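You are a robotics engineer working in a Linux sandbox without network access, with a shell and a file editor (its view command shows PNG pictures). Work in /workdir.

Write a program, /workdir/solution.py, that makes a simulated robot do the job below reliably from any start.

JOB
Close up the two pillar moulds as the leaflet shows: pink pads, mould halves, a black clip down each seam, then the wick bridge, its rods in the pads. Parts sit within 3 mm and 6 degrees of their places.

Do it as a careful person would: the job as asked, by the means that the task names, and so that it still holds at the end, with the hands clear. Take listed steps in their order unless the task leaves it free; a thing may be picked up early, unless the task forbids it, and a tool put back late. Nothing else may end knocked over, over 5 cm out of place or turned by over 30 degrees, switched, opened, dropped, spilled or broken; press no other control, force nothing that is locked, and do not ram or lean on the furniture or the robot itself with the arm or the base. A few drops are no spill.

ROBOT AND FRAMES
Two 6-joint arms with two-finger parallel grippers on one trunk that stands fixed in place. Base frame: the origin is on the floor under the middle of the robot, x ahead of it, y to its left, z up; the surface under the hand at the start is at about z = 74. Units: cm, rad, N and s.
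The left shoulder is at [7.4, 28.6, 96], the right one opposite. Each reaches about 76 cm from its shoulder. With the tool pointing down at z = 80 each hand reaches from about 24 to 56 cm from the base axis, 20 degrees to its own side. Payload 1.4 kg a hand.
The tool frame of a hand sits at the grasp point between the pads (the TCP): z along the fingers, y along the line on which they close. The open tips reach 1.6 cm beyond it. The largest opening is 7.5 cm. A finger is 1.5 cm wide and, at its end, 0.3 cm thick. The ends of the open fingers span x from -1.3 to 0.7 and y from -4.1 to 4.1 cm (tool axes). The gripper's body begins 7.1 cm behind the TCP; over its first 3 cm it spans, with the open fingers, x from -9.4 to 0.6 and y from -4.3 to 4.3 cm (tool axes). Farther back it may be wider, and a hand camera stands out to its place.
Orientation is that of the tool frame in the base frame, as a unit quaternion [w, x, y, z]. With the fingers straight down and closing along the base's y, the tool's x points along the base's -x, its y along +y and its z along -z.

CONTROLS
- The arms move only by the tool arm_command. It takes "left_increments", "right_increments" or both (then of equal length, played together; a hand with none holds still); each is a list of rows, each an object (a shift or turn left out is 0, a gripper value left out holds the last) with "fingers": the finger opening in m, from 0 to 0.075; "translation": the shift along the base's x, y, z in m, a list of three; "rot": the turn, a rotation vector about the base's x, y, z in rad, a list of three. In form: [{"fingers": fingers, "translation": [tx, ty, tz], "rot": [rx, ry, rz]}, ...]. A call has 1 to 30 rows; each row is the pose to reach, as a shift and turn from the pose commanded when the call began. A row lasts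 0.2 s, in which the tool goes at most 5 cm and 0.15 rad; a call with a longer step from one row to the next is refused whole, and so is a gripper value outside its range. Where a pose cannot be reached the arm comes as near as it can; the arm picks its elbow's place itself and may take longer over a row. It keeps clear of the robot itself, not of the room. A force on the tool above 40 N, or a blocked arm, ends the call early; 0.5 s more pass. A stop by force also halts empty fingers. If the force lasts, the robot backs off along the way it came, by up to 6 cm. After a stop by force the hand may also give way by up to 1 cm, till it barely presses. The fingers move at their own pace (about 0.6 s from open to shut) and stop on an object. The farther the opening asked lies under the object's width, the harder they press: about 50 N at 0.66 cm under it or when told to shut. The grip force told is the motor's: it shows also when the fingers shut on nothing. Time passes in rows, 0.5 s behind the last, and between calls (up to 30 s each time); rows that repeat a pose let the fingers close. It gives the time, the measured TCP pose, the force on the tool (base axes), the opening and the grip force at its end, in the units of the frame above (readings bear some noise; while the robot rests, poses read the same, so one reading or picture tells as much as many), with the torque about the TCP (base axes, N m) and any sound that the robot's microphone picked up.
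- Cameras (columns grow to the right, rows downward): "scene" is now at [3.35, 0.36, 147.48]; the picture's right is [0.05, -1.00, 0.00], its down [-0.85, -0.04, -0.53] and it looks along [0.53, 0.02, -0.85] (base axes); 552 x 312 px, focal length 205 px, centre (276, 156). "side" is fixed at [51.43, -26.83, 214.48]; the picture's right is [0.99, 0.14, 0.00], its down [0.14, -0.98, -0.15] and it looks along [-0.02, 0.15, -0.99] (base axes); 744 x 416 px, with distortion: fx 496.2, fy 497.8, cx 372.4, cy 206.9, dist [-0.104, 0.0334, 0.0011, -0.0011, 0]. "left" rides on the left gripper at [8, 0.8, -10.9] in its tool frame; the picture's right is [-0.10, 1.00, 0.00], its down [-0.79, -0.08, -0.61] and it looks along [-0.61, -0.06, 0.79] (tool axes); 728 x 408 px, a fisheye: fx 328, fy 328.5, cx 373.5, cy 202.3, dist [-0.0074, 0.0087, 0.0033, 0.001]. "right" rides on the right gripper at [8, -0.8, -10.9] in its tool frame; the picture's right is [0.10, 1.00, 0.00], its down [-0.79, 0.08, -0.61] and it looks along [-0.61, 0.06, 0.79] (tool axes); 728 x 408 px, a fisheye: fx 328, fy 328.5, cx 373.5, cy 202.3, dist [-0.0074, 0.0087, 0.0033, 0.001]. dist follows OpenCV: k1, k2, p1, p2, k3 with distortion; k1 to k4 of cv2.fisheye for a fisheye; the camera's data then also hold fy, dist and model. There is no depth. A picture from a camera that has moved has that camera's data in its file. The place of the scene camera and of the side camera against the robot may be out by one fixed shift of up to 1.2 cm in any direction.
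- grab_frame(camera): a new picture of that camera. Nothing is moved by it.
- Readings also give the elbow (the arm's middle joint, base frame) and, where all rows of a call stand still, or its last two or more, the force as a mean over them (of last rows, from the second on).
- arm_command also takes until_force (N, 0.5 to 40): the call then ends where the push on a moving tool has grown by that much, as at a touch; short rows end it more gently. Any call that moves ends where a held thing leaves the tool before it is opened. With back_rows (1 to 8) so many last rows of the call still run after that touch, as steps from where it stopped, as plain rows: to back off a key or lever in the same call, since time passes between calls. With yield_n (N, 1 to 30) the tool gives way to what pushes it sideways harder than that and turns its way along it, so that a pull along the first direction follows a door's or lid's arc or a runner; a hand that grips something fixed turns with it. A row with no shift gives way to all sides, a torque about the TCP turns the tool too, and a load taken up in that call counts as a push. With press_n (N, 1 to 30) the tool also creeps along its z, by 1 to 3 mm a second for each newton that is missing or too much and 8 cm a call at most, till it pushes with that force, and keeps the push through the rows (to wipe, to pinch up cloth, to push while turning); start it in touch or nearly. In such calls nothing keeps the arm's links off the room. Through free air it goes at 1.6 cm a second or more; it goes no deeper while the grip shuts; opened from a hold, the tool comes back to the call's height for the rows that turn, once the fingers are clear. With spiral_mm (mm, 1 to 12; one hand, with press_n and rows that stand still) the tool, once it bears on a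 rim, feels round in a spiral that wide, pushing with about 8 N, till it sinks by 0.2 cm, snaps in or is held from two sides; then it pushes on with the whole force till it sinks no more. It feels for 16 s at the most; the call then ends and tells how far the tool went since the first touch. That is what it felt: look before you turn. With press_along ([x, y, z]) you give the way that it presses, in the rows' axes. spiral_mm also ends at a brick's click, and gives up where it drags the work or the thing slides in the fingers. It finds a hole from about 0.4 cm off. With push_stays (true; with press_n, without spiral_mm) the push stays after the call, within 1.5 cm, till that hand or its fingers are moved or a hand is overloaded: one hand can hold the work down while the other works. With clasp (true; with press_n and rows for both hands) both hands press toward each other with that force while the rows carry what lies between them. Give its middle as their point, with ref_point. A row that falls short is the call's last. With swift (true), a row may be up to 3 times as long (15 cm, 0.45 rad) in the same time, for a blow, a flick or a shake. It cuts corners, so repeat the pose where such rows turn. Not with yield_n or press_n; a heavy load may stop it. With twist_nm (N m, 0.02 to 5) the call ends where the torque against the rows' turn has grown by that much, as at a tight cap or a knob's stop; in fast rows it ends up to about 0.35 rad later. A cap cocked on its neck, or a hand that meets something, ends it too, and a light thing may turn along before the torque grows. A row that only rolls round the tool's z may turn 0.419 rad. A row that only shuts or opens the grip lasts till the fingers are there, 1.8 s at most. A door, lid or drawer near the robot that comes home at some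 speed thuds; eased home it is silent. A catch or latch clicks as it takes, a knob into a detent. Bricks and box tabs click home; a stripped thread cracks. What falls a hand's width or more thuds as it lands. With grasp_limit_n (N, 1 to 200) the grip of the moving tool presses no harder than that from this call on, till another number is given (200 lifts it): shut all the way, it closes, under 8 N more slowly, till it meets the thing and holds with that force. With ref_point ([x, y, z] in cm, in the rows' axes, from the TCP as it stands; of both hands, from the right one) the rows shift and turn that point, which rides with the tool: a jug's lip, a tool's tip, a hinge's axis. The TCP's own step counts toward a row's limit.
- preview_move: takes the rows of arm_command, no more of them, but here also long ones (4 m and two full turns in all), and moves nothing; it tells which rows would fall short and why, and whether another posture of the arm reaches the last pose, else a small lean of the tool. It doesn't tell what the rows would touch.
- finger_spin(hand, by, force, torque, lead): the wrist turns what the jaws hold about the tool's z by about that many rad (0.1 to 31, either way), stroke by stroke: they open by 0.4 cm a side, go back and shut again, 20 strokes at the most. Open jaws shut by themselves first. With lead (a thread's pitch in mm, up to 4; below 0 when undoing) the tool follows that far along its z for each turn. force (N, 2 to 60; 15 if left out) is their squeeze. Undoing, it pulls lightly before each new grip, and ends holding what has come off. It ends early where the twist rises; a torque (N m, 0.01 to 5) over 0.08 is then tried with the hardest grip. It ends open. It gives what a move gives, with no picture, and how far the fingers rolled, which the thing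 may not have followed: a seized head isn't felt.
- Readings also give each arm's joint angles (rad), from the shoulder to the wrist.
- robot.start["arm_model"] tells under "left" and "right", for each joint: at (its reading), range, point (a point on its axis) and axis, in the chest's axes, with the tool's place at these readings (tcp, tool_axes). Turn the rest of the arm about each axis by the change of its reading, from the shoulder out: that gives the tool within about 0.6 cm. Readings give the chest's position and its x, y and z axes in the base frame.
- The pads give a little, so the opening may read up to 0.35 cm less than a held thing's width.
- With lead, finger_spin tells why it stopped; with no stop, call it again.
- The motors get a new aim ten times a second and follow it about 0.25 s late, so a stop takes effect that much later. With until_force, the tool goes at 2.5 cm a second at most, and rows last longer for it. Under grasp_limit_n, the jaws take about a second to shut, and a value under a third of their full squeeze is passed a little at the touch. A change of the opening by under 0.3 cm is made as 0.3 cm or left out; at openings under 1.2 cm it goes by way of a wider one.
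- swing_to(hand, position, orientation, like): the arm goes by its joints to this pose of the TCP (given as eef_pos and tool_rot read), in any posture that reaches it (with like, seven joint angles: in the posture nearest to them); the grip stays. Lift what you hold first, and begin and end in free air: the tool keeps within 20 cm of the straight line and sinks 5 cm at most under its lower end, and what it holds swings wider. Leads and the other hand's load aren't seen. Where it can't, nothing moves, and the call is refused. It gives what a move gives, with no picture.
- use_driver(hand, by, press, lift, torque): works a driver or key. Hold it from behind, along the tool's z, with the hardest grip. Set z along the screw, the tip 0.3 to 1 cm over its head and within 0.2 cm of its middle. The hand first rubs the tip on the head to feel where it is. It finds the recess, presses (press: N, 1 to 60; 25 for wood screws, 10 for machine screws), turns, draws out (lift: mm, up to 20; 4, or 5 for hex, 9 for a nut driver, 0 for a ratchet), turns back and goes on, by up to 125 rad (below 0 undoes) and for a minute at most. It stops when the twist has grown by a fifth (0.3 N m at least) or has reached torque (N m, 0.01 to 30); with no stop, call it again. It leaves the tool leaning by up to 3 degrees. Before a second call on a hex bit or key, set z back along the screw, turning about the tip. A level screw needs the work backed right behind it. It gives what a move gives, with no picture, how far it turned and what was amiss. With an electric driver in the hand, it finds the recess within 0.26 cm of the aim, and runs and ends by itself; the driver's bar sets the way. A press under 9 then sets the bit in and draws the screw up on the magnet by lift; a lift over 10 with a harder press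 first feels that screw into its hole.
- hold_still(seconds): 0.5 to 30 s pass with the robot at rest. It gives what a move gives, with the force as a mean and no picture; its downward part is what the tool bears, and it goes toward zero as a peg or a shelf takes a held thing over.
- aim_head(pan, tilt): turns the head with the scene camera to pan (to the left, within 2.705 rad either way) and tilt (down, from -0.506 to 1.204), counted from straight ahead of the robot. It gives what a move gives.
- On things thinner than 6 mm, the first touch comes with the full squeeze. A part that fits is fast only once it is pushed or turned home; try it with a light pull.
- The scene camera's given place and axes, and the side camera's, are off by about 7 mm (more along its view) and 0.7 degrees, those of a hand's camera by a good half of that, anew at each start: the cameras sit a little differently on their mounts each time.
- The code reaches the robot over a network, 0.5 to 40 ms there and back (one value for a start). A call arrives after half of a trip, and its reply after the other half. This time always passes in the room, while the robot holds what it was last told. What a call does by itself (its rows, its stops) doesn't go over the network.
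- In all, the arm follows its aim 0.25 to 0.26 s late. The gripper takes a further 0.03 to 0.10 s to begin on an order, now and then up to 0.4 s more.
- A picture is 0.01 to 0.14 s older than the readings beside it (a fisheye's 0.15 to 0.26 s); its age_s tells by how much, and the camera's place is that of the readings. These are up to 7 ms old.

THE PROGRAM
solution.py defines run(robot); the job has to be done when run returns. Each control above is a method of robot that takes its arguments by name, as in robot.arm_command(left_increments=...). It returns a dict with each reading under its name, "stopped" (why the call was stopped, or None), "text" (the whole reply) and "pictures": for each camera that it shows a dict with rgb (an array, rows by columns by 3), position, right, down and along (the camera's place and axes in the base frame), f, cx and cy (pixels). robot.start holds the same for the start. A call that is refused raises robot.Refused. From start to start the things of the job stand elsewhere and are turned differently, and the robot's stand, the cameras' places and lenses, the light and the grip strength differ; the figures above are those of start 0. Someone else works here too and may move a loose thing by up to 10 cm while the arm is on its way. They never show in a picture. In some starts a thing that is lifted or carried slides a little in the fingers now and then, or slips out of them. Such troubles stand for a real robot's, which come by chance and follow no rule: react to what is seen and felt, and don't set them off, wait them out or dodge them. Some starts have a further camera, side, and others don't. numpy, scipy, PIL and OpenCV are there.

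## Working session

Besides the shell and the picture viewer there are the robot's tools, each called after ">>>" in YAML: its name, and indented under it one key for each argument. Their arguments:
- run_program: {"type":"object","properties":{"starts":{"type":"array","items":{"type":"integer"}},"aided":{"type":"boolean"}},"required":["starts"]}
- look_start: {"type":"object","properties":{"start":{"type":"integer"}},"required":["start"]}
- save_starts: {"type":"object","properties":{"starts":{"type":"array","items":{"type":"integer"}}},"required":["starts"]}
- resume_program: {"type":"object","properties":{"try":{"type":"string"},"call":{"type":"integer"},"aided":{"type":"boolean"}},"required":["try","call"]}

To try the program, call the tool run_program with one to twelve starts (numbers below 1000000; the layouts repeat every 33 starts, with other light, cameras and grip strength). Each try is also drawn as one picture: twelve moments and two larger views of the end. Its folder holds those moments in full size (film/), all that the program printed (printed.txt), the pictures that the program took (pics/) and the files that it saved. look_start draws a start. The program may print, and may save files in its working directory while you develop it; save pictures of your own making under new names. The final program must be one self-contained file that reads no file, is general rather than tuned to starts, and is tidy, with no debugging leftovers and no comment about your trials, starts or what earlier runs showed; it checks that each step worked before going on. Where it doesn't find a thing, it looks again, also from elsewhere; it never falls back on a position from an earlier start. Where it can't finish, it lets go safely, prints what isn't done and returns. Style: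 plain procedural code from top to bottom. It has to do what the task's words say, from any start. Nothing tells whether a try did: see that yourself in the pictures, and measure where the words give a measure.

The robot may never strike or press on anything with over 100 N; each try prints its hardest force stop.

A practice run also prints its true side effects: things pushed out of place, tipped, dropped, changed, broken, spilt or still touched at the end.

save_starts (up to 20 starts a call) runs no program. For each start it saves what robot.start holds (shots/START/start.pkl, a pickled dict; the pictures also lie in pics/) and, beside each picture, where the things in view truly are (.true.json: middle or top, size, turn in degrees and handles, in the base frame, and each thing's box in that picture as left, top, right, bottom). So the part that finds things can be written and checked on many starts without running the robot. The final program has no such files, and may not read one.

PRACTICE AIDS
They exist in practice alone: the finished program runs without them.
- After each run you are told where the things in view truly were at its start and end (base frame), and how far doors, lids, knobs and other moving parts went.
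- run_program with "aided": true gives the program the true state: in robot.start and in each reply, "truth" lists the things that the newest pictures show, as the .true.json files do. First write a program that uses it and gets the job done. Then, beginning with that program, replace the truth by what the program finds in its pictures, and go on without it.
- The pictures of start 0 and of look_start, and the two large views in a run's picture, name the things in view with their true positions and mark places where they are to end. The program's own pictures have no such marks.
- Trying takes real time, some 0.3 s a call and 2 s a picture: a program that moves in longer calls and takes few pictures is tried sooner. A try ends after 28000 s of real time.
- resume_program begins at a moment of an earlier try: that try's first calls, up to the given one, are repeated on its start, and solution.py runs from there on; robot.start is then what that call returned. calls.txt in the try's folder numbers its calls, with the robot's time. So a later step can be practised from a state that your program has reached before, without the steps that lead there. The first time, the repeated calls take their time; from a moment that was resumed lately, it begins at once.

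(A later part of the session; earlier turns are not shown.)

```bash
cd /workdir; cat dev/src/1_geometry.py dev/src/3_bodies.py; cat dev/tr.sh dev/cl.py dev/rp.py; ls runs | tail -14
```

```text
"""Close up the two pillar moulds: pads, rear halves, front halves, seam clips, wick bridge.

Every part has a shape model. The edges of these models are fitted to each picture, and one
Kalman filter keeps the poses of all parts together with the error of each hand's readings.
A part is gripped so that the arm can both pick it up and seat it, and is steered into its
seat by the hand's camera. Units are cm and rad; a pose is a 4 x 4 matrix.
"""
import functools

import cv2
import numpy as np
from scipy.linalg import block_diag
from scipy.spatial.transform import Rotation

TABLE, STAND_FRONT = 74.0, 17.8
X, Y, Z = np.eye(3)
DEG = np.pi / 180


# ---------------------------------------------------------------- poses

def pose(position=(0, 0, 0), turn=(0, 0, 0)):
    """The pose with this position and rotation vector."""
    T = np.eye(4)
    T[:3, :3] = cv2.Rodrigues(np.array(turn, float))[0]
    T[:3, 3] = position
    return T


def pose_from_axes(position, x, y, z):
    """The pose with this position and, as nearly as can be, these axes."""
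    left, _, right = np.linalg.svd(np.column_stack([x, y, z]))
    T = pose(position)
    T[:3, :3] = left @ right
    return T


def inverse(T):
    return np.linalg.inv(T)


def apply(T, points):
    return np.asarray(points, float) @ T[:3, :3].T + T[:3, 3]


def nudged(T, step):
    """T shifted by step[:3] and turned about its own origin by step[3:]."""
    moved = pose(turn=step[3:]) @ T
    moved[:3, 3] = T[:3, 3] + step[:3]
    return moved


def step_between(start, end):
    """The step that nudges start onto end."""
    turn = Rotation.from_matrix(end[:3, :3] @ start[:3, :3].T).as_rotvec()
    return np.r_[end[:3, 3] - start[:3, 3], turn]


def apart(start, end):
    """Distance and angle between two poses."""
    step = step_between(start, end)
    return np.linalg.norm(step[:3]), np.linalg.norm(step[3:])


def turned_about(T, pivot, turn):
    return pose(pivot, turn) @ pose(-np.asarray(pivot)) @ T


def raised(T, height):
    return pose(Z * height) @ T


def unit(vectors):
    return vectors / (np.linalg.norm(vectors, axis=-1, keepdims=True) + 1e-12)


# ---------------------------------------------------------------- arm kinematics

SIDE = {"left": 1, "right": -1}
SHOULDER = {hand: np.array([6.0, 30.0 * side, 96.0]) for hand, side in SIDE.items()}
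SHOULDER_OUT, UPPER_ARM, WRIST_LINK = 2.0, 26.4, 7.4
FOREARM, FOREARM_BEND = np.hypot(24.5, 6.0), np.arctan2(6.0, 24.5)
WRIST_TO_TCP = np.array([4.4, 0.0, 16.63])
JOINT_LOW = np.array([-2.0, -1.536, 0.035, -1.536, -1.536, -2.059])
JOINT_HIGH = np.array([2.0, 2.059, 3.054, 1.536, 1.536, 2.059])


def tool_pose(hand, joints):
    """The tool's pose for heading, shoulder, elbow, wrist pitch, wrist yaw and roll."""
    heading, shoulder, elbow, pitch, yaw, roll = joints
    slopes = np.array([shoulder, shoulder + elbow - FOREARM_BEND, shoulder + elbow + pitch])
    links = np.array([UPPER_ARM, FOREARM, WRIST_LINK])
    wrist = pose([SHOULDER_OUT + links @ np.sin(slopes), 0, links @ np.cos(slopes)], Y * slopes[2])
    return (pose(SHOULDER[hand], Z * heading) @ wrist @ pose(turn=X * yaw) @ pose(turn=Z * roll)
            @ pose(WRIST_TO_TCP))


def solve_arm(hand, poses):
    """Joints for one tool pose or many, and the room left to the arm's limits (below 0: out of reach)."""
    R = poses[..., :3, :3]
    wrist = poses[..., :3, 3] - R @ WRIST_TO_TCP - SHOULDER[hand]
    heading = np.arctan2(wrist[..., 1], wrist[..., 0])
    cos, sin = np.cos(heading)[..., None], np.sin(heading)[..., None]
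    outward = cos * R[..., 0, :] + sin * R[..., 1, :]
    across = cos * R[..., 1, :] - sin * R[..., 0, :]
    slope = np.arctan2(outward[..., 2], R[..., 2, 2]) % (2 * np.pi)
    out = np.hypot(wrist[..., 0], wrist[..., 1]) - SHOULDER_OUT - WRIST_LINK * np.sin(slope)
    up = wrist[..., 2] - WRIST_LINK * np.cos(slope)
    span = np.hypot(out, up)
    bend = np.arccos(np.clip((span ** 2 - UPPER_ARM ** 2 - FOREARM ** 2) / (2 * UPPER_ARM * FOREARM), -1, 1))
    shoulder = np.arctan2(out, up) - np.arctan2(FOREARM * np.sin(bend), UPPER_ARM + FOREARM * np.cos(bend))
    elbow = bend + FOREARM_BEND
    joints = np.stack([heading, shoulder, elbow, slope - shoulder - elbow,
                       -np.arcsin(np.clip(across[..., 2], -1, 1)),
                       np.arctan2(across[..., 0], across[..., 1])], -1)
    room = np.minimum(joints - JOINT_LOW, JOINT_HIGH - joints).min(-1) - 0.025
    return joints, np.minimum(room, (UPPER_ARM + FOREARM - 0.25 - span) / 20)


# ---------------------------------------------------------------- what is known of the world
# A body is a thing, a camera mount or a pair of fingers. Its pose "T" counts from its parent,
# or from its "reading" if it has none. WORLD["cov"] is the joint covariance of all these poses.

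WORLD = {}


def spread(across, height, tilt, turn, lever=(0, 0, 0)):
    """Covariance of a pose from its deviations in cm and degrees; the lever leads from its pivot to its origin."""
    swing = np.eye(6)
    swing[:3, 3:] = np.cross(lever, np.eye(3))
    root = swing * [across, across, height, tilt * DEG, tilt * DEG, turn * DEG]
    return root @ root.T


def add_body(kind, T, cov, parent=None, **notes):
    body = {"kind": kind, "number": len(WORLD["bodies"]), "T": T, "parent": parent, "reading": np.eye(4),
            "state": "fixed", "seat": None, "seen": 0, "agrees": 0.0, "strikes": 0,
            "begun": False, "set aside": False, "fell": False, "offered": False, "detour": False, **notes}
    WORLD["bodies"].append(body)
    WORLD["cov"] = block_diag(WORLD["cov"], cov)
    return body


def rows_of(bodies):
    return np.concatenate([6 * body["number"] + np.arange(6) for body in bodies])


def cov_of(bodies):
    return WORLD["cov"][np.ix_(rows_of(bodies), rows_of(bodies))]


def loosen(body, cov):
    """Allow for the body having moved a little."""
    WORLD["cov"][np.ix_(rows_of([body]), rows_of([body]))] += cov


def relocate(body, world_pose, cov, parent=None):
    """Forget where the body was and begin anew from this pose."""
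    body["T"] = world_pose if parent is None else inverse(place(parent)) @ world_pose
    body["parent"] = parent
    WORLD["cov"][rows_of([body])] = 0
    WORLD["cov"][:, rows_of([body])] = 0
    loosen(body, cov)


def attach(thing, world_pose, play, parent, state):
    """Let a thing ride on a parent. In each picture it is then looked for anew, within this play."""
    relocate(thing, world_pose, play, parent)
    thing.update({"state": state, "rest": thing["T"], "first rest": thing["T"], "play": play})


def set_loose(thing, world_pose, cov):
    relocate(thing, world_pose, cov)
    thing.update({"state": "loose", "seat": None, "detour": False})


def frame_of(body):
    return body["reading"] if body["parent"] is None else place(body["parent"])


def place(body):
    return frame_of(body) @ body["T"]


def rides_on(body, carrier):
    return body is carrier or (body["parent"] is not None and rides_on(body["parent"], carrier))


def shape_of(body):
    if body["kind"] == "fingers":
        return gripper_shape(round(body["opening"] * 25) / 25)
    return SHAPES.get(body["kind"])


def middle_of(body):
    return apply(place(body), shape_of(body)["middle"])


def solids():
    """The bodies that have a shape and a known place."""
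    return [body for body in WORLD["bodies"]
            if shape_of(body) and not any(rides_on(body, lost) for lost in things("lost"))]


def things(*states):
    return [body for body in WORLD["bodies"] if body["state"] in states]


def upended(kind):
    """The turn that swaps the two ends of a clip or a mould half and leaves its open side as it is."""
    return turned_about(np.eye(4), SHAPES[kind]["middle"], (X if kind == "clip" else Y) * np.pi)


def underside(kind, T):
    return apply(T, SHAPES[kind]["corners"])[:, 2].min()


def on_support(kind, T, level=TABLE):
    """T moved up or down till the thing rests on this level."""
    return raised(T, level - underside(kind, T))
# tr.sh RUN:start from to  (call numbers)
awk -v a=$2 -v b=$3 '{n=substr($1,2)+0; if(n>=a&&n<=b)print}' /workdir/runs/${1/:/_start}/trace.txt | grep -v "stripe" | sed 's/  */ /g' | cut -c1-${4:-140}
exec(open('/workdir/dev/h.py').read())
C=calls(runname(sys.argv[1]))
for c in C[int(sys.argv[2])-1:int(sys.argv[3])]:
    r=c['reply']
    if c['name']=='arm_command':
        h='left' if 'left_increments' in c['kw'] else 'right'; rows=c['kw'][h+'_increments']
        print(c['n'],h[0],len(rows),np.round(np.array(rows[-1]['translation'])*100,2),np.round(np.array(rows[-1]['rot'])/DEG,1),rows[-1].get('fingers'),'->',r[h+'_eef_pos'],r[h+'_wrist_force'],r[h+'_gripper_width'],r['stopped'])
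    else:
        t=''
        if len(sys.argv)>4: t=[(x['centre'],x['yaw'],x['tilt']) for x in r.get('truth',[]) if sys.argv[4] in x['name']]
        print(c['n'],c['name'],c['kw'],t)
exec(open('/workdir/dev/h.py').read())
import argparse
a=argparse.ArgumentParser(); a.add_argument('run'); a.add_argument('i',type=int,nargs='+'); a.add_argument('-c',type=int,default=2); a.add_argument('-s',type=float,default=1.2); a.add_argument('--crop',type=int,nargs=4); a.add_argument('-r',action='store_true'); a.add_argument('-v',action='store_true'); a.add_argument('-g',type=float,default=0.7); a.add_argument('-z',action='store_true')
a=a.parse_args(); P=pics(a.run); ims=[]; QUIET[0]=not a.v
if a.z: a.crop=[215,130,495,408]
for i in a.i:
    view=replay(P[i]); im=draw(view,a.s,a.g)
    if a.v: print(i,' '.join(f"{b['kind']}{b['number']}:{b['seen']}/{b['agrees']:.2f}/{b['creases']:.2f}" for b in solids() if b['seen']))
    if a.r:
        im=cv2.resize((255*(view['picture']['rgb'][:,:,::-1]/255.)**a.g).astype(np.uint8),None,fx=a.s,fy=a.s,interpolation=cv2.INTER_CUBIC)
        if P[i]['kw']['camera']!='scene': im=im[::-1,::-1]
    if a.crop: c=[int(v*a.s) for v in a.crop]; im=im[c[1]:c[3],c[0]:c[2]]
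    im=im.copy(); cv2.putText(im,str(i),(4,16),0,0.55,(0,255,255),1,cv2.LINE_AA); ims.append(im)
mont(ims,'/workdir/v/a.png',a.c,1,False)
011_start7
011_start9
012_start1
012_start10
012_start11
012_start12
012_start13
012_start14
012_start15
012_start16
012_start17
012_start18
012_start25
012_start4
```

```bash
cd /workdir; grep -n "JOB\|SETBACK\|plan\|forget\|unseated\|resync" runs/012_start12/trace.txt | sed 's/  */ /g' | cut -c1-150 | head -60; sh dev/tr.sh 012:12 112 200 150
```

```text
1:[0 p-1 t0] JOB six-sided pad
14:[4 p0 t7] plan pad6 loose left tilt 4 extra 0 cost 1.6 direct 1.6 pick 0.0 seat 1.6 None
21:[15 p5 t28] JOB six-sided pad
22:[15 p5 t28] plan pad6 held left tilt 0 extra 0 cost 1.76 direct 1.76 pick 0.0 seat 1.6 None
33:[28 p10 t48] JOB square pad
34:[28 p10 t48] plan pad4 loose left tilt 4 extra 0 cost 1.62 direct 1.62 pick 0.0 seat 1.62 None
49:[37 p14 t61] JOB square pad
50:[37 p14 t61] plan pad4 held left tilt 0 extra 0 cost 1.57 direct 1.57 pick 0.0 seat 1.57 None
62:[52 p20 t85] JOB rear six-sided half
63:[52 p20 t85] plan half6 loose left tilt 28 extra 0.0 cost 0.85 direct 0.85 pick 0.0 seat 0.02 None
82:[63 p25 t101] JOB rear six-sided half
83:[63 p25 t101] plan half6 held left tilt 0 extra 0.0 cost 0.04 direct 0.04 pick 0.0 seat 0.02 None
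100:[81 p32 t128] JOB rear square half
101:[81 p32 t128] plan half4 loose left tilt 36 extra 0.0 cost 1.65 direct 1.65 pick 0.0 seat 0.0 None
125:[96 p39 t152] JOB rear square half
126:[96 p39 t152] plan half4 held left tilt 0 extra 0.0 cost 0.04 direct 0.04 pick 0.0 seat 0.0 None
137:[111 p45 t172] JOB front six-sided half
138:[111 p45 t172] plan half6 loose left tilt 28 extra 0.0 cost 0.96 direct 0.96 pick 0.0 seat 0.02 None
146:[124 p51 t192] JOB front six-sided half
147:[124 p51 t192] plan half6 held left tilt 0 extra 0.0 cost 0.06 direct 0.06 pick 0.0 seat 0.02 None
159:[136 p56 t212] SETBACK the hand meets something
160:[136 p56 t212] JOB front six-sided half
161:[136 p56 t212] plan half6 held left tilt 0 extra 0.0 cost 0.04 direct 0.04 pick 0.0 seat 0.02 None
198:[174 p72 t264] SETBACK it doesn't sit right
199:[174 p72 t264] JOB front six-sided half
200:[174 p72 t264] plan half6 loose left tilt 8 extra 0.0 cost 0.03 direct 0.03 pick 0.0 seat 0.02 None
213:[187 p78 t283] JOB front six-sided half
214:[187 p78 t283] plan half6 held left tilt 0 extra 0.0 cost 0.04 direct 0.04 pick 0.0 seat 0.02 None
268:[250 p103 t376] SETBACK it doesn't sit right
269:[250 p103 t376] JOB front six-sided half
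270:[250 p103 t376] plan half6 loose left tilt 8 extra 0.0 cost 0.03 direct 0.03 pick 0.0 seat 0.02 None
276:[255 p105 t387] forget half6 13
280:[258 p105 t392] SETBACK something has been moved
281:[258 p105 t392] JOB front six-sided half
302:[286 p117 t443] SETBACK no half is to be seen
303:[286 p117 t443] JOB front six-sided half
324:[313 p129 t492] SETBACK no half is to be seen
325:[313 p129 t492] JOB front six-sided half
346:[340 p141 t540] SETBACK no half is to be seen
347:[340 p141 t540] JOB front six-sided half
368:[367 p153 t589] SETBACK no half is to be seen
369:[367 p153 t589] JOB front six-sided half
390:[394 p165 t637] SETBACK no half is to be seen
391:[394 p165 t637] JOB front six-sided half
412:[421 p177 t685] SETBACK no half is to be seen
413:[421 p177 t685] JOB front six-sided half
434:[448 p189 t734] SETBACK no half is to be seen
435:[448 p189 t734] JOB front six-sided half
456:[475 p201 t783] SETBACK no half is to be seen
457:[475 p201 t783] JOB front six-sided half
478:[502 p213 t831] SETBACK no half is to be seen
479:[502 p213 t831] JOB front six-sided half
500:[529 p225 t879] SETBACK no half is to be seen
[115 p47 t180] miss [-0. 0. 2.6] [-0.7 -4.2 1.7] [ 0. -0.4 -0.4]
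[117 p48 t183] miss [-0. 0. 2.6] [-0.2 -0.2 -1.6] [ 0.2 0.1 -0.1]
[119 p49 t186] nearby half6 13 loose 101 0.48 110 0.36 [0.7 0.11]
[119 p49 t186] miss [-0. 0. 0.] [-1.1 0.1 -2.5] [0.1 0.1 0.1]
[121 p50 t188] nearby half6 13 loose 103 0.41 114 0.5 [2.22 0.12]
[121 p50 t188] miss [-0. 0. 0.] [-0.2 0.5 0.7] [-0.2 0.1 -0.3]
[122 p50 t190] closed 0.39
[124 p51 t192] JOB front six-sided half
[124 p51 t192] plan half6 held left tilt 0 extra 0.0 cost 0.06 direct 0.06 pick 0.0 seat 0.02 None
[128 p53 t200] miss [ 0.5 -0.5 2.6] [ 0. -1.8 0.9] [-0.1 0. 0. ]
[130 p54 t202] slid half6 0.37 0.64 49 [ 0. 0.2 4.9 -1. -1.4 -1.4]
[130 p54 t202] miss [ 0.1 -0.1 1.2] [-0.4 -1.7 -1.2] [-0.9 -0. -1. ]
[132 p55 t206] miss [ 0.1 -0.1 1.2] [ 1. -2.7 -1.6] [-0.5 -0.1 0.4]
[134 p56 t208] slid half6 0.54 0.72 52 [ 0.3 0.7 -7.1 0.2 1.1 1.7]
[134 p56 t208] miss [ 0.1 -0.1 1.2] [ 4. -0.2 -7.2] [ 0.2 -1.2 1.6]
[136 p56 t212] SETBACK the hand meets something
[136 p56 t212] JOB front six-sided half
[136 p56 t212] plan half6 held left tilt 0 extra 0.0 cost 0.04 direct 0.04 pick 0.0 seat 0.02 None
[140 p58 t218] miss [ 0.5 -0.5 2.6] [-1.1 -0.7 2.6] [-0. -0.2 -0.3]
[142 p59 t220] slid half6 0.41 0.55 50 [ 0.5 -0.5 7.5 -0.9 0. -2.2]
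[142 p59 t220] miss [ 0.1 -0.1 1.2] [-0.6 -1.8 5.3] [ 0.1 -1. -2.3]
[144 p60 t224] slid half6 0.57 0.73 65 [-4. -1.1 -1.2 1.3 -2.2 1. ]
[144 p60 t224] miss [ 0.1 -0.1 1.2] [-4.2 -0.5 -2.9] [-0.8 2.2 1.4]
[146 p61 t226] miss [ 0.1 -0.1 1.2] [ 0.9 -1.2 -5.3] [-0.1 0.2 0.6]
[148 p62 t229] miss [ 0.1 -0.1 1.2] [-0.8 -1.2 -5.3] [-0.8 0.7 0.1]
[151 p63 t233] pressed 0 [ 2.4 0. 16.4] [ 1.2 -0.8 -0.4] [ 0.2 -2.2 14.4]
[154 p64 t239] slid half6 0.6 0.72 60 [ 0.4 2.9 -4.5 -1.6 1.4 0.6]
[154 p64 t239] pressed 0.4 [ 2.1 -2.8 18.2] [-0.4 0.4 -0.7] [-2.7 0.6 13.6]
[157 p65 t244] miss [ 0.2 -0. 1.2] [1.5 0.6 5.7] [ 1. -0.6 -0.4]
[159 p66 t247] slid half6 0.61 0.77 37 [ 2.5 -1.9 2.8 0.8 -0.5 -0.9]
[159 p66 t247] miss [ 0.2 -0. 1.2] [-0. 2.2 3. ] [-0.4 0.7 -0.7]
[161 p67 t250] miss [ 0.2 -0. 1.2] [-1.2 -0.8 -2. ] [-0.3 0.3 0.6]
[164 p68 t254] pressed 0 [1.2 0.9 3.2] [-0.2 -0.5 0.2] [ 0.8 -1.7 3.6]
[166 p69 t256] pressed 0.0 [0.7 0.6 2.3] [-0.4 -0.4 0.4] [-4.3 4.3 4.3]
[168 p70 t257] pressed 0.0 [0.1 0.4 2.4] [-0.5 0.1 0.5] [-1.7 1.8 4.3]
[170 p71 t259] pressed 0.0 [1.1 1.2 2.4] [ 0.1 -0.6 0.2] [-1.7 1.4 5.9]
[174 p72 t264] slid half6 0.61 0.86 38 [-3. 0.2 11.7 0. 2.2 -2.2]
[174 p72 t264] seated half6 [ 0. 0.2 11.7 0. 2.2 -2.2] 38 0.88
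[174 p72 t264] SETBACK it doesn't sit right
[174 p72 t264] JOB front six-sided half
[174 p72 t264] plan half6 loose left tilt 8 extra 0.0 cost 0.03 direct 0.03 pick 0.0 seat 0.02 None
[178 p74 t270] miss [0.1 0.1 2.6] [-1.4 -1.4 -7.4] [ 0.8 0.1 -0.6]
[180 p75 t273] nearby half6 13 loose 42 0.49 46 0.75 [1.1 0.13]
[180 p75 t273] miss [0. 0. 0.] [ 0.5 1. -1.2] [-5.9 6.9 -0.5]
[182 p76 t276] miss [0. 0. 0.] [ 2. 1.2 -0.4] [-0.1 -0.2 -0.6]
[184 p77 t279] miss [0. 0. 0.] [0.6 0.9 0.2] [-0. -0.1 0.2]
[185 p77 t281] closed 0.39
[187 p78 t283] JOB front six-sided half
[187 p78 t283] plan half6 held left tilt 0 extra 0.0 cost 0.04 direct 0.04 pick 0.0 seat 0.02 None
[191 p80 t289] miss [ 0.5 -0.5 2.6] [-1.1 0.3 1.2] [-0.2 0.6 0.4]
[193 p81 t292] miss [ 0.1 -0.1 1.2] [ 0.9 1.1 -0.9] [ 0.4 -0.6 0.6]
[195 p82 t295] miss [ 0.1 -0.1 1.2] [-1.4 -0.8 -0.4] [-0.1 0.5 -0.2]
[197 p83 t297] miss [ 0.1 -0.1 1.2] [ 1.2 0.8 -0.6] [ 0.1 -0.2 0.2]
[200 p84 t301] pressed 0 [-0.2 -1.6 12.3] [ 0.2 0.1 -0.5] [ 0.9 -1.7 8.8]
```

```bash
cd /workdir/dev; export OMP_NUM_THREADS=1; python rp.py 012:12 48 50 51 53 54 56 -c 3 -s 1.5 --crop 180 90 540 408 -v 2>&1 | grep -v stripe | cut -c1-260
```

```text
48 fingers4:75/0.68/0.07 block10:90/1.00/0.84 half613:96/0.64/0.18 bridge21:73/0.98/0.78
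nearby half6 13 loose 103 0.41 114 0.5 [2.22 0.12]
50 fingers4:71/0.71/0.06 block10:86/0.99/0.82 half613:103/0.41/0.12 bridge21:65/0.97/0.00
51 fingers4:71/0.71/0.06 block10:96/0.99/0.83 half613:106/0.47/0.11 bridge21:79/0.98/0.79
53 fingers4:71/0.71/0.06 base9:142/0.93/0.68 block10:206/0.98/0.91 pad611:6/0.66/0.00 half613:70/0.81/0.12 half414:35/0.98/0.00 half615:53/0.99/0.79 half416:35/0.97/0.73 unread clip19:58/0.98/0.49 bridge21:174/0.87/0.37
slid half6 0.37 0.64 49 [ 0.   0.2  4.9 -1.  -1.4 -1.4]
54 fingers4:71/0.71/0.06 base9:161/0.90/0.75 block10:206/0.99/0.93 pad611:3/0.66/0.00 half613:49/0.64/0.24 half414:30/0.99/0.00 half615:47/0.95/0.79 half416:31/0.90/0.30 unread clip19:58/0.98/0.49 bridge21:145/0.95/0.44
slid half6 0.54 0.72 52 [ 0.3  0.7 -7.1  0.2  1.1  1.7]
56 fingers4:71/0.71/0.06 base9:165/0.90/0.75 block10:206/0.99/0.92 pad611:5/0.79/0.00 half613:52/0.72/0.26 half414:40/0.96/0.00 half615:46/0.98/0.82 half416:31/0.98/0.28 unread clip19:58/0.98/0.51 bridge21:153/0.93/0.44
```

View /workdir/v/a.png

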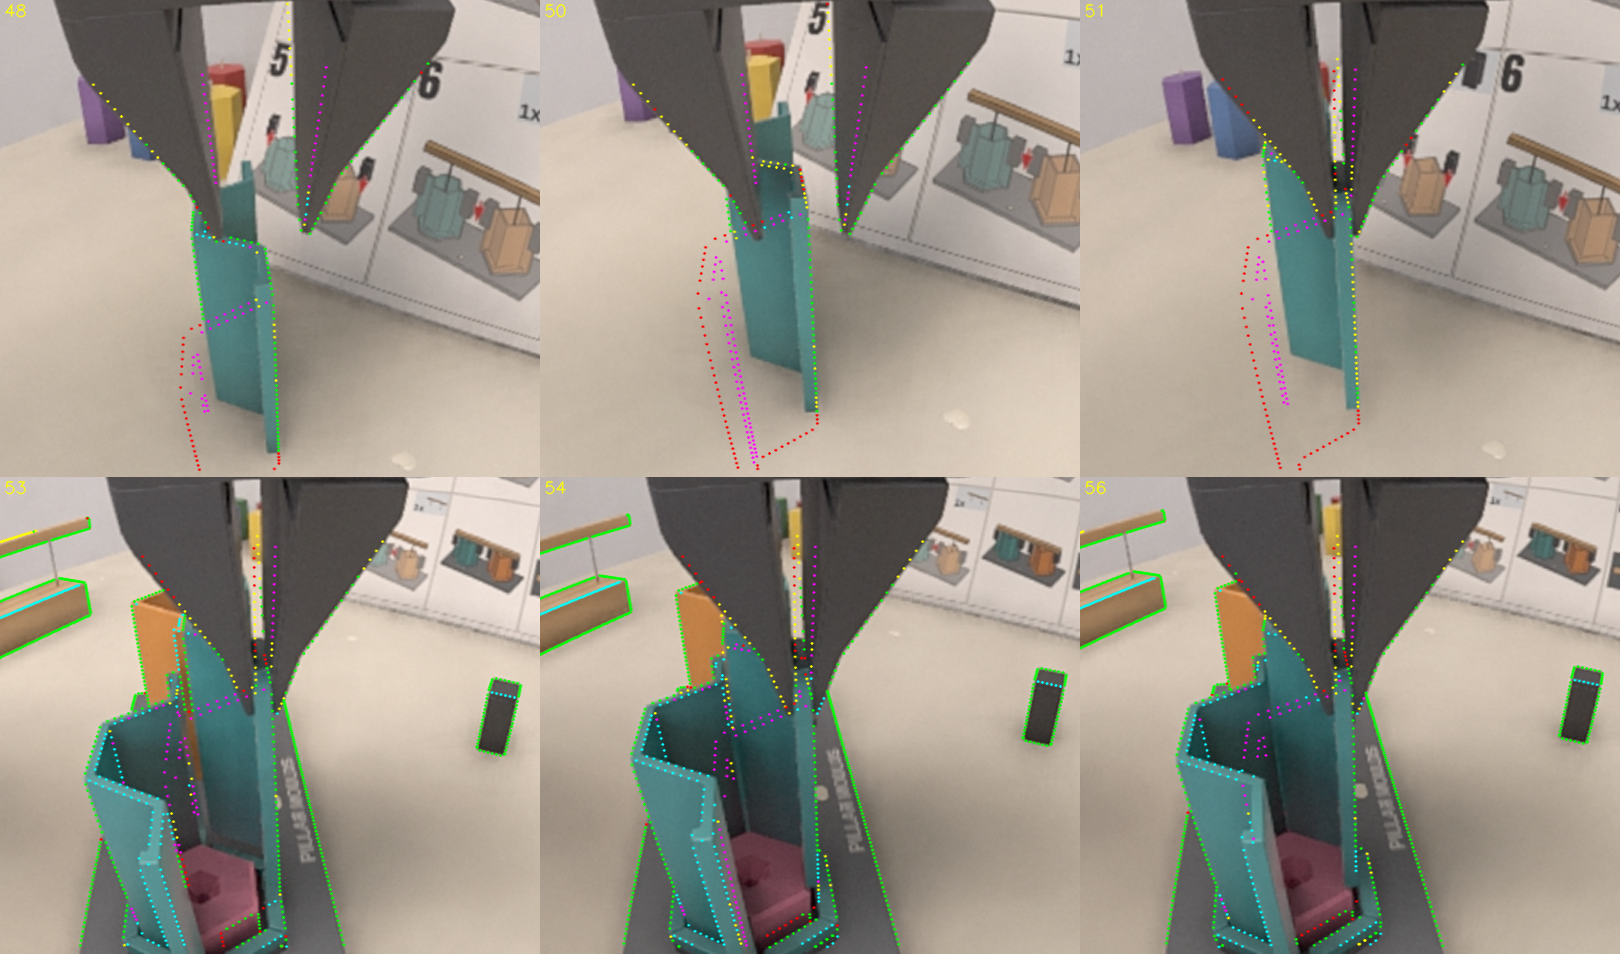

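```bash
cd /workdir/dev; export OMP_NUM_THREADS=1; python cl.py 012:12 1 124 half 2>&1 | grep grab | cut -c1-330 | sed -n '1p;40,52p'; python rp.py 012:12 46 47 49 -c 3 -s 1.5 --crop 180 90 540 408 -v 2>&1 | grep -v stripe | cut -c1-260;  sh tr.sh 012:12 109 116 150
```

```text
4 grab_frame {'camera': 'scene'} [([61.8, 25.1, 78.5], 42.0, 0), ([57.1, 10.9, 78.5], -70.0, 0), ([49.1, -10.6, 78.5], 85.0, 0), ([52.1, -19.7, 78.5], 11.0, 0)]
96 grab_frame {'camera': 'left'} [([61.8, 25.1, 78.5], 42.0, 0), ([31.1, 5.6, 80.1], 46.0, 0), ([48.9, -10.2, 81.2], 85.0, 1), ([52.1, -19.7, 78.5], 11.0, 0)]
98 grab_frame {'camera': 'left'} [([61.8, 25.1, 78.5], 42.0, 0), ([31.1, 5.6, 80.1], 46.0, 0), ([37.8, 16.9, 85.3], 46.0, 3), ([52.1, -19.7, 78.5], 11.0, 0)]
100 grab_frame {'camera': 'left'} [([61.8, 25.1, 78.5], 42.0, 0), ([31.1, 5.6, 80.1], 46.0, 0), ([39.4, 16.4, 82.4], 47.0, 0), ([52.1, -19.7, 78.5], 11.0, 0)]
102 grab_frame {'camera': 'left'} [([61.8, 25.1, 78.5], 42.0, 0), ([31.1, 5.6, 80.1], 46.0, 0), ([40.1, 15.9, 81.5], 47.0, 0), ([52.1, -19.7, 78.5], 11.0, 0)]
104 grab_frame {'camera': 'left'} [([61.8, 25.1, 78.5], 42.0, 0), ([31.1, 5.6, 80.1], 46.0, 0), ([40.0, 15.9, 81.3], 47.0, 0), ([52.1, -19.7, 78.5], 11.0, 0)]
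107 grab_frame {'camera': 'left'} [([61.8, 25.1, 78.5], 42.0, 0), ([31.1, 5.6, 80.1], 46.0, 0), ([40.1, 15.6, 80.1], 47.0, 0), ([52.1, -19.7, 78.5], 11.0, 0)]
111 grab_frame {'camera': 'left'} [([61.8, 25.1, 78.5], 42.0, 0), ([31.1, 5.6, 80.1], 46.0, 0), ([40.1, 15.7, 80.1], 47.0, 0), ([52.1, -19.7, 78.5], 11.0, 0)]
113 grab_frame {'camera': 'left'} [([61.8, 25.1, 78.5], 42.0, 0), ([31.1, 5.6, 80.1], 46.0, 0), ([40.1, 15.7, 80.1], 47.0, 0), ([52.1, -19.7, 78.5], 11.0, 0)]
115 grab_frame {'camera': 'left'} [([61.8, 25.1, 78.5], 42.0, 0), ([31.1, 5.6, 80.1], 46.0, 0), ([40.1, 15.7, 80.1], 47.0, 0), ([52.1, -19.7, 78.5], 11.0, 0)]
117 grab_frame {'camera': 'left'} [([61.8, 25.1, 78.5], 42.0, 0), ([31.1, 5.6, 80.1], 46.0, 0), ([40.1, 15.7, 80.1], 47.0, 0), ([52.1, -19.7, 78.5], 11.0, 0)]
119 grab_frame {'camera': 'left'} [([61.8, 25.1, 78.5], 42.0, 0), ([31.1, 5.6, 80.1], 46.0, 0), ([40.1, 15.7, 80.1], 47.0, 0), ([52.1, -19.7, 78.5], 11.0, 0)]
121 grab_frame {'camera': 'left'} [([61.8, 25.1, 78.5], 42.0, 0), ([31.1, 5.6, 80.1], 46.0, 0), ([40.1, 15.7, 80.1], 47.0, 0), ([52.1, -19.7, 78.5], 11.0, 0)]
124 grab_frame {'camera': 'left'} [([61.6, 25.1, 81.7], 43.0, 1), ([31.1, 5.6, 80.1], 46.0, 0), ([40.1, 15.7, 80.1], 47.0, 0), ([52.1, -19.7, 78.5], 11.0, 0)]
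46 fingers4:75/0.64/0.13 block10:97/0.99/0.85 half613:84/0.81/0.24 bridge21:86/0.95/0.84
47 fingers4:74/0.74/0.17 block10:90/1.00/0.84 half613:95/0.64/0.21 bridge21:73/0.98/0.81
nearby half6 13 loose 101 0.48 110 0.36 [0.7  0.11]
49 fingers4:72/0.69/0.11 block10:84/1.00/0.82 half613:101/0.48/0.19 bridge21:65/0.97/0.00
[111 p45 t172] seated half4 [-0.1 -0.9 -0.3 0.2 0.3 -0. ] 83 0.98
[111 p45 t172] JOB front six-sided half
[111 p45 t172] plan half6 loose left tilt 28 extra 0.0 cost 0.96 direct 0.96 pick 0.0 seat 0.02 None
[115 p47 t180] miss [-0. 0. 2.6] [-0.7 -4.2 1.7] [ 0. -0.4 -0.4]
```

View /workdir/v/a.png

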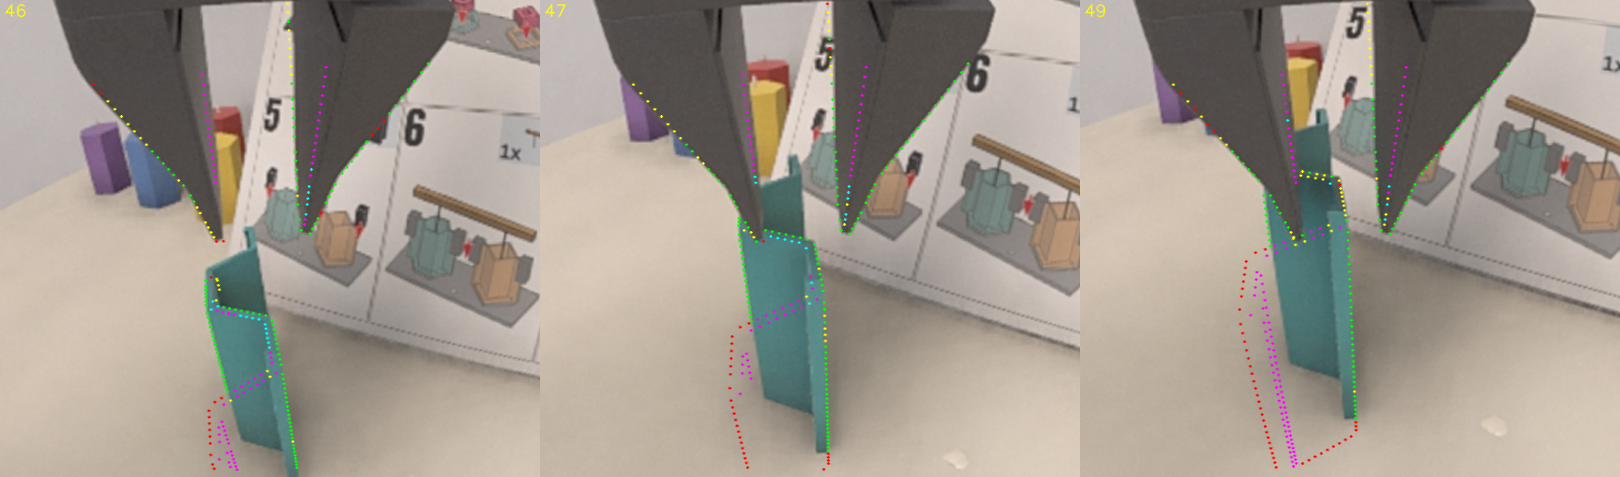

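```bash
cd /workdir; cat dev/src/5_search.py; cat dev/h.py
```

```text
# ---------------------------------------------------------------- searching a picture for things

GROUND = np.stack(np.meshgrid(np.arange(20.0, 100), np.arange(-80.0, 80), [TABLE], indexing="ij"), -1)[:, :, 0]


def table_region(view, covered):
    """Which points of GROUND the head's picture shows as table, the covered pixels counting as such."""
    bare = view["bare"] | cv2.dilate(np.uint8(covered), np.ones((5, 5)))
    pixels = project(view, GROUND)
    table = sample(cv2.medianBlur(bare, 5), pixels, cv2.INTER_NEAREST) * in_picture(view, pixels, 0)
    _, labels, stats, _ = cv2.connectedComponentsWithStats(cv2.morphologyEx(table, cv2.MORPH_OPEN, np.ones((5, 5))))
    return labels == 1 + np.argmax(np.r_[stats[1:, 4], 0])


def in_work_area(point):
    return 13 < point[0] < 85 and abs(point[1]) < 75


def level_under(point):
    """The height of what a thing at this point would rest on: the base's plate, the block or the table."""
    for body in things("loose"):
        level = {"base": PLATE_TOP, "block": BLOCK_TOP}.get(body["kind"])
        if level and (abs(apply(inverse(place(body)), point)) < shape_of(body)["half size"])[:2].all():
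            return TABLE + level
    return TABLE


def expected_colours(view):
    """For each pixel, the colour of the known body that it should show."""
    grid = np.stack(np.meshgrid(*(np.arange(1.5, count, 4) for count in view["size"])), -1)
    colour = cast(view, rays_of(view, grid).reshape(-1, 3))[1].reshape(grid.shape[:2])
    colour = np.where(in_picture(view, grid, 0), colour, UNMODELLED).astype(np.uint8)
    return cv2.erode(cv2.resize(colour, tuple(view["size"]), interpolation=cv2.INTER_NEAREST), np.ones((5, 5)))


def silhouette(view, shape, T, centre, scale):
    """A small picture of the shape's colour numbers round this pixel."""
    quads = apply(inverse(camera_of(view)) @ T, shape["quads"])
    shown = ((face_normals(quads) * quads[:, 0]).sum(1) < 0) & (shape["colours"] != UNMODELLED)
    corners = np.round(((lens(view, quads[shown]) - centre) * scale + 32) * 16).astype(np.int32)
    canvas = np.full((65, 65), BACKGROUND, np.uint8)
    for quad, colour in zip(corners, shape["colours"][shown]):
        cv2.fillConvexPoly(canvas, quad, int(colour), shift=4)
    return canvas


def resting_at(view, kind, turned, pixel, level):
    """The pose in which a thing, so turned, rests on this level with its middle at this pixel."""
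    T = on_support(kind, turned, level)
    middle = apply(T, SHAPES[kind]["middle"])
    return pose(on_level(view, pixel, middle[2]) - middle) @ T


def likely_poses(view, kind, evidence, patch, stances, level):
    """The poses whose silhouettes best cover a patch (left, top, width, height, area), with how well they do."""
    shape, centre = SHAPES[kind], patch[:2] + patch[2:4] / 2
    scale = 26 / shape["radius"] / pixels_per_cm(view, on_level(view, centre, level + shape["middle"][2]))
    half = (patch[2:4] * scale / 2).astype(int) + 38
    grid = centre + np.stack(np.meshgrid(*(np.arange(-count, count + 1) for count in half)), -1) / scale
    crops = {colour: sample(image, grid) * in_picture(view, grid, 0) for colour, image in evidence.items()}
    poses = []
    for stance, period in stances:
        circle = []
        for yaw in np.arange(0, period, 7.5):
            turned = pose(turn=Z * yaw * DEG) @ stance
            canvas = silhouette(view, shape, resting_at(view, kind, turned, centre, level), centre, scale)
            cover = sum(cv2.matchTemplate(crop, (canvas == colour).astype(np.float32), cv2.TM_CCORR)
                        for colour, crop in crops.items())
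            _, best, _, corner = cv2.minMaxLoc(cover)
            circle.append((best / scale / np.sqrt(patch[4] * (canvas != BACKGROUND).sum() + 1.0),
                           resting_at(view, kind, turned, grid[corner[1] + 32, corner[0] + 32], level)))
        poses += [entry for i, entry in enumerate(circle)
                  if entry[0] >= max(0.15, circle[i - 1][0], circle[(i + 1) % len(circle)][0])]
    return sorted(poses, key=lambda entry: -entry[0])[:2 + len(stances)]


def unhidden(view, points, slack):
    """Which of these points the picture should show, if what lies this close before them doesn't count."""
    points = apply(inverse(camera_of(view)), points)
    return in_picture(view, lens(view, points)) & (cast(view, unit(points))[0] > np.linalg.norm(points, axis=1) - slack)


def share_in_view(view, thing):
    return unhidden(view, apply(place(thing), shape_of(thing)["corners"]), 2 * shape_of(thing)["radius"]).mean()


def share_on_table(view, body):
    """How much of a body's outline that should stand against the table does so."""
    marks = visible_marks(view, [body])
    outward = 1.0 * (marks["after"] == BACKGROUND) - (marks["before"] == BACKGROUND)
    pixels = project(view, mark_points(marks)) + 3.5 * outward[:, None] * marks["across"]
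    return sample(view["bare"], pixels[None, outward != 0]).mean() if abs(outward).sum() > 11 else 0.6


def match_of(body):
    return body["agrees"] * body["seen"] / (body["seen"] + 3) + 0.15 * body["creases"]


def try_pose(view, body, T, cov):
    """Fit one body alone, beginning at this pose. Returns how well it then matches the picture, and its pose."""
    body["T"] = T
    for reaches in ((8, 5, 3), (3, 2)):
        marks = visible_marks(view, [rider for rider in WORLD["bodies"] if rides_on(rider, body)])
        fine_fit(view, marks, [body], [T], cov, reaches)
    grade(view, marks, [body])
    return match_of(body), body["T"]


def credit(view, body, score):
    """A match's score, less if it is half hidden, not on the table, or where a like thing proved not to be."""
    middle, backdrop = middle_of(body), share_on_table(view, body)
    score *= min(1, share_in_view(view, body) + 0.4) * in_work_area(middle)
    score = score * backdrop + 0.25 if view["eye"] is WORLD["eyes"]["scene"] else score * min(1, backdrop + 0.65)
    refuted = sum(kind == body["kind"] and np.linalg.norm(spot - middle) < 2.5 for kind, spot in WORLD["refuted"])
    return score - 0.04 * min(refuted, 3), body["T"]


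def best_match(view, body, expected):
    """The best score and pose for a lost body: where it last was, or on a patch that nothing else explains."""
    kind = "loaded block" if body["kind"] == "block" and things("stored") else body["kind"]
    shape, last, evidence, starts = SHAPES[kind], body["T"], {}, [(0.5, body["T"])]
    for colour in set(shape["colours"]) - {UNMODELLED}:
        fits = view["colours"][colour]
        evidence[colour] = fits * ((expected != colour) & (expected != UNMODELLED)) - 0.6 * (1 - fits) * (expected == BACKGROUND)
    patches = cv2.connectedComponentsWithStats((evidence[shape["colours"][0]] > 0.1).astype(np.uint8))[2][1:]
    for patch in patches[patches[:, 4] > 10]:
        spot = on_level(view, patch[:2] + patch[2:4] / 2, TABLE + min(shape["middle"][2], 3))
        radius, level = shape["radius"] * pixels_per_cm(view, spot), level_under(spot)
        sized = 0.1 < patch[4] / radius ** 2 < 8 and patch[2:4].max() > 0.7 * radius
        if sized and in_work_area(spot) and (body["fell"] or level == TABLE):
            starts += likely_poses(view, kind, evidence, patch, STANCES[kind][:None if body["fell"] else 1], level)
    body["state"], matches = "loose", []
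    for cover, T in starts:
        fit, _ = try_pose(view, body, T, spread(0.5, 0.03, 0.1, 6))
        matches.append(credit(view, body, 0.65 * fit + 0.35 * min(cover, 1)))
    body.update(state="lost", T=last)
    return max(matches, key=lambda match: match[0])


def search(view):
    """Find as many of the lost things as this picture shows clearly."""
    found, hopeless = [], set()
    while True:
        wanted = {body["kind"]: body for body in things("lost") if body["kind"] not in hopeless}
        if not wanted:
            return found
        first = next(iter(wanted))
        rivals = [body for kind, body in wanted.items() if kind == first or kind[:3] == first[:3] == "pad"]
        expected = expected_colours(view)
        (score, T), body = max(((best_match(view, body, expected), body) for body in rivals), key=lambda pair: pair[0][0])
        TRACE("search", body["kind"], round(score, 2), T[:3, 3].round(1))
        if score < 0.77:
            hopeless.add(first)
        else:
            set_loose(body, T, spread(1.5, 0.03, 0.1, 8))
            body["slot"] = np.zeros(6)
            found.append(body)
# dev harness: loads the program's source and gives truth + drawing helpers
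import glob,pickle,json,sys,time
sys.path.insert(0,'/workdir/dev')
QUIET=[False]
def TRACE(*a):
    if not QUIET[0]: print(*a)
def SNAP(*a,**k): pass
for f in sorted(glob.glob('/workdir/dev/src/*.py')): exec(compile(open(f).read(),f,'exec'))
import lay
from mont import mont
np.set_printoptions(suppress=True,linewidth=200,precision=2)
NAMES={'pillar mould base':'base','six-sided floor pad':'pad6','square floor pad':'pad4','six-sided mould half':'half6','square mould half':'half4','seam clip':'clip','wick bridge':'bridge','rod block':'block'}
def truth_poses(ts):
    out=[]
    for t in ts:
        k=NAMES.get(t['name'])
        if k:
            T=pose(t['centre'],Z*t['yaw']*DEG)@pose(-SHAPES[k]['middle'])
            if t['tilt']<3: T[2,3]=t['foot_top_z'][0]
            out.append((k,T))
    return out
@functools.lru_cache(None)
def layout(s):
    ts=lay.things(s%33)
    out=truth_poses(ts)
    if not any(k=='block' for k,_ in out): out.append(('block',on_support('block',[T for k,T in out if k=='bridge'][0])))
    return out
PERIOD={'pad6':60,'pad4':90,'unread clip':90,'block':180,'loaded block':180,'bridge':180}
def yaw_of(T): return np.degrees(np.arctan2(T[1,0],T[0,0]))
def error_to(body,tr):
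    k={'unread clip':'clip','loaded block':'block'}.get(body['kind'],body['kind']); P=place(body)
    T=min((T for kk,T in tr if kk==k),key=lambda T:np.linalg.norm(T[:3,3]-P[:3,3])); p=PERIOD.get(body['kind'],360)
    return P[:3,3]-T[:3,3],(yaw_of(P)-yaw_of(T)+p/2)%p-p/2
def draw(view,scale=2,gamma=0.7,text=None):
    im=(255*(view['picture']['rgb'][:,:,::-1]/255.)**gamma).astype(np.uint8)
    im=cv2.resize(im,None,fx=scale,fy=scale,interpolation=cv2.INTER_CUBIC)
    m=visible_marks(view,[b for b in solids()])
    if len(m['owner']):
        px=project(view,mark_points(m)); off,found=find_edges(view,m,px,2.5)
        for p,o,f,ol in zip(px,off,found,m['outline']):
            c=((0,255,0) if ol else (255,255,0)) if f and abs(o)<1 else (0,255,255) if f else (0,0,255) if ol else (255,0,255)
            cv2.circle(im,tuple(np.round(((p+.5)*scale-.5)*16).astype(int)),12,c,-1,cv2.LINE_AA,4)
    if view['picture'].get('model')=='fisheye': im=im[::-1,::-1].copy()
    if text: cv2.putText(im,text,(4,16),0,0.55,(0,255,255),1,cv2.LINE_AA)
    return im
def classmap(view):
    cols=np.array([(180,180,0),(0,128,255),(180,80,255),(60,160,200),(255,255,255)],float)
    im=np.clip(np.stack(view['colours'],-1)@cols,0,255).astype(np.uint8)
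    return im[::-1,::-1].copy() if view['picture'].get('model')=='fisheye' else im
def calls(run):
    f=open(sorted(glob.glob(f'/workdir/runs/{run}/calls.pkl')+glob.glob(f'/workdir/runs/{run}_*/calls.pkl'))[0],'rb'); out=[]
    while True:
        try: out.append(pickle.load(f))
        except Exception: return out
def runname(r): return r.replace(':','_start')
def pics(run): return [c for c in calls(runname(run)) if c['state']]
def restore(c):
    WORLD.clear(); WORLD.update(pickle.loads(c['state']))
    WORLD.setdefault('refuted',[]); WORLD.setdefault('failed grips',[])
    for b in WORLD['bodies']:
        for k,v in {'fell':False,'offered':False,'begun':False,'detour':False,'set aside':False,'seat':None,'bad grips':[],'strikes':0}.items(): b.setdefault(k,v)
        if 'rest' in b: b.setdefault('first rest',b['rest'])
        if 'slot' in b and len(b['slot'])==4: b['slot']=np.zeros(6) if b['kind']!='clip' else np.array([0,-1,-1,-1,-1,0.])
def replay(c):
    restore(c); cam=c['kw']['camera']
    return take_in(cam,c['reply']['pictures'][cam],WORLD['joints'][cam])
```

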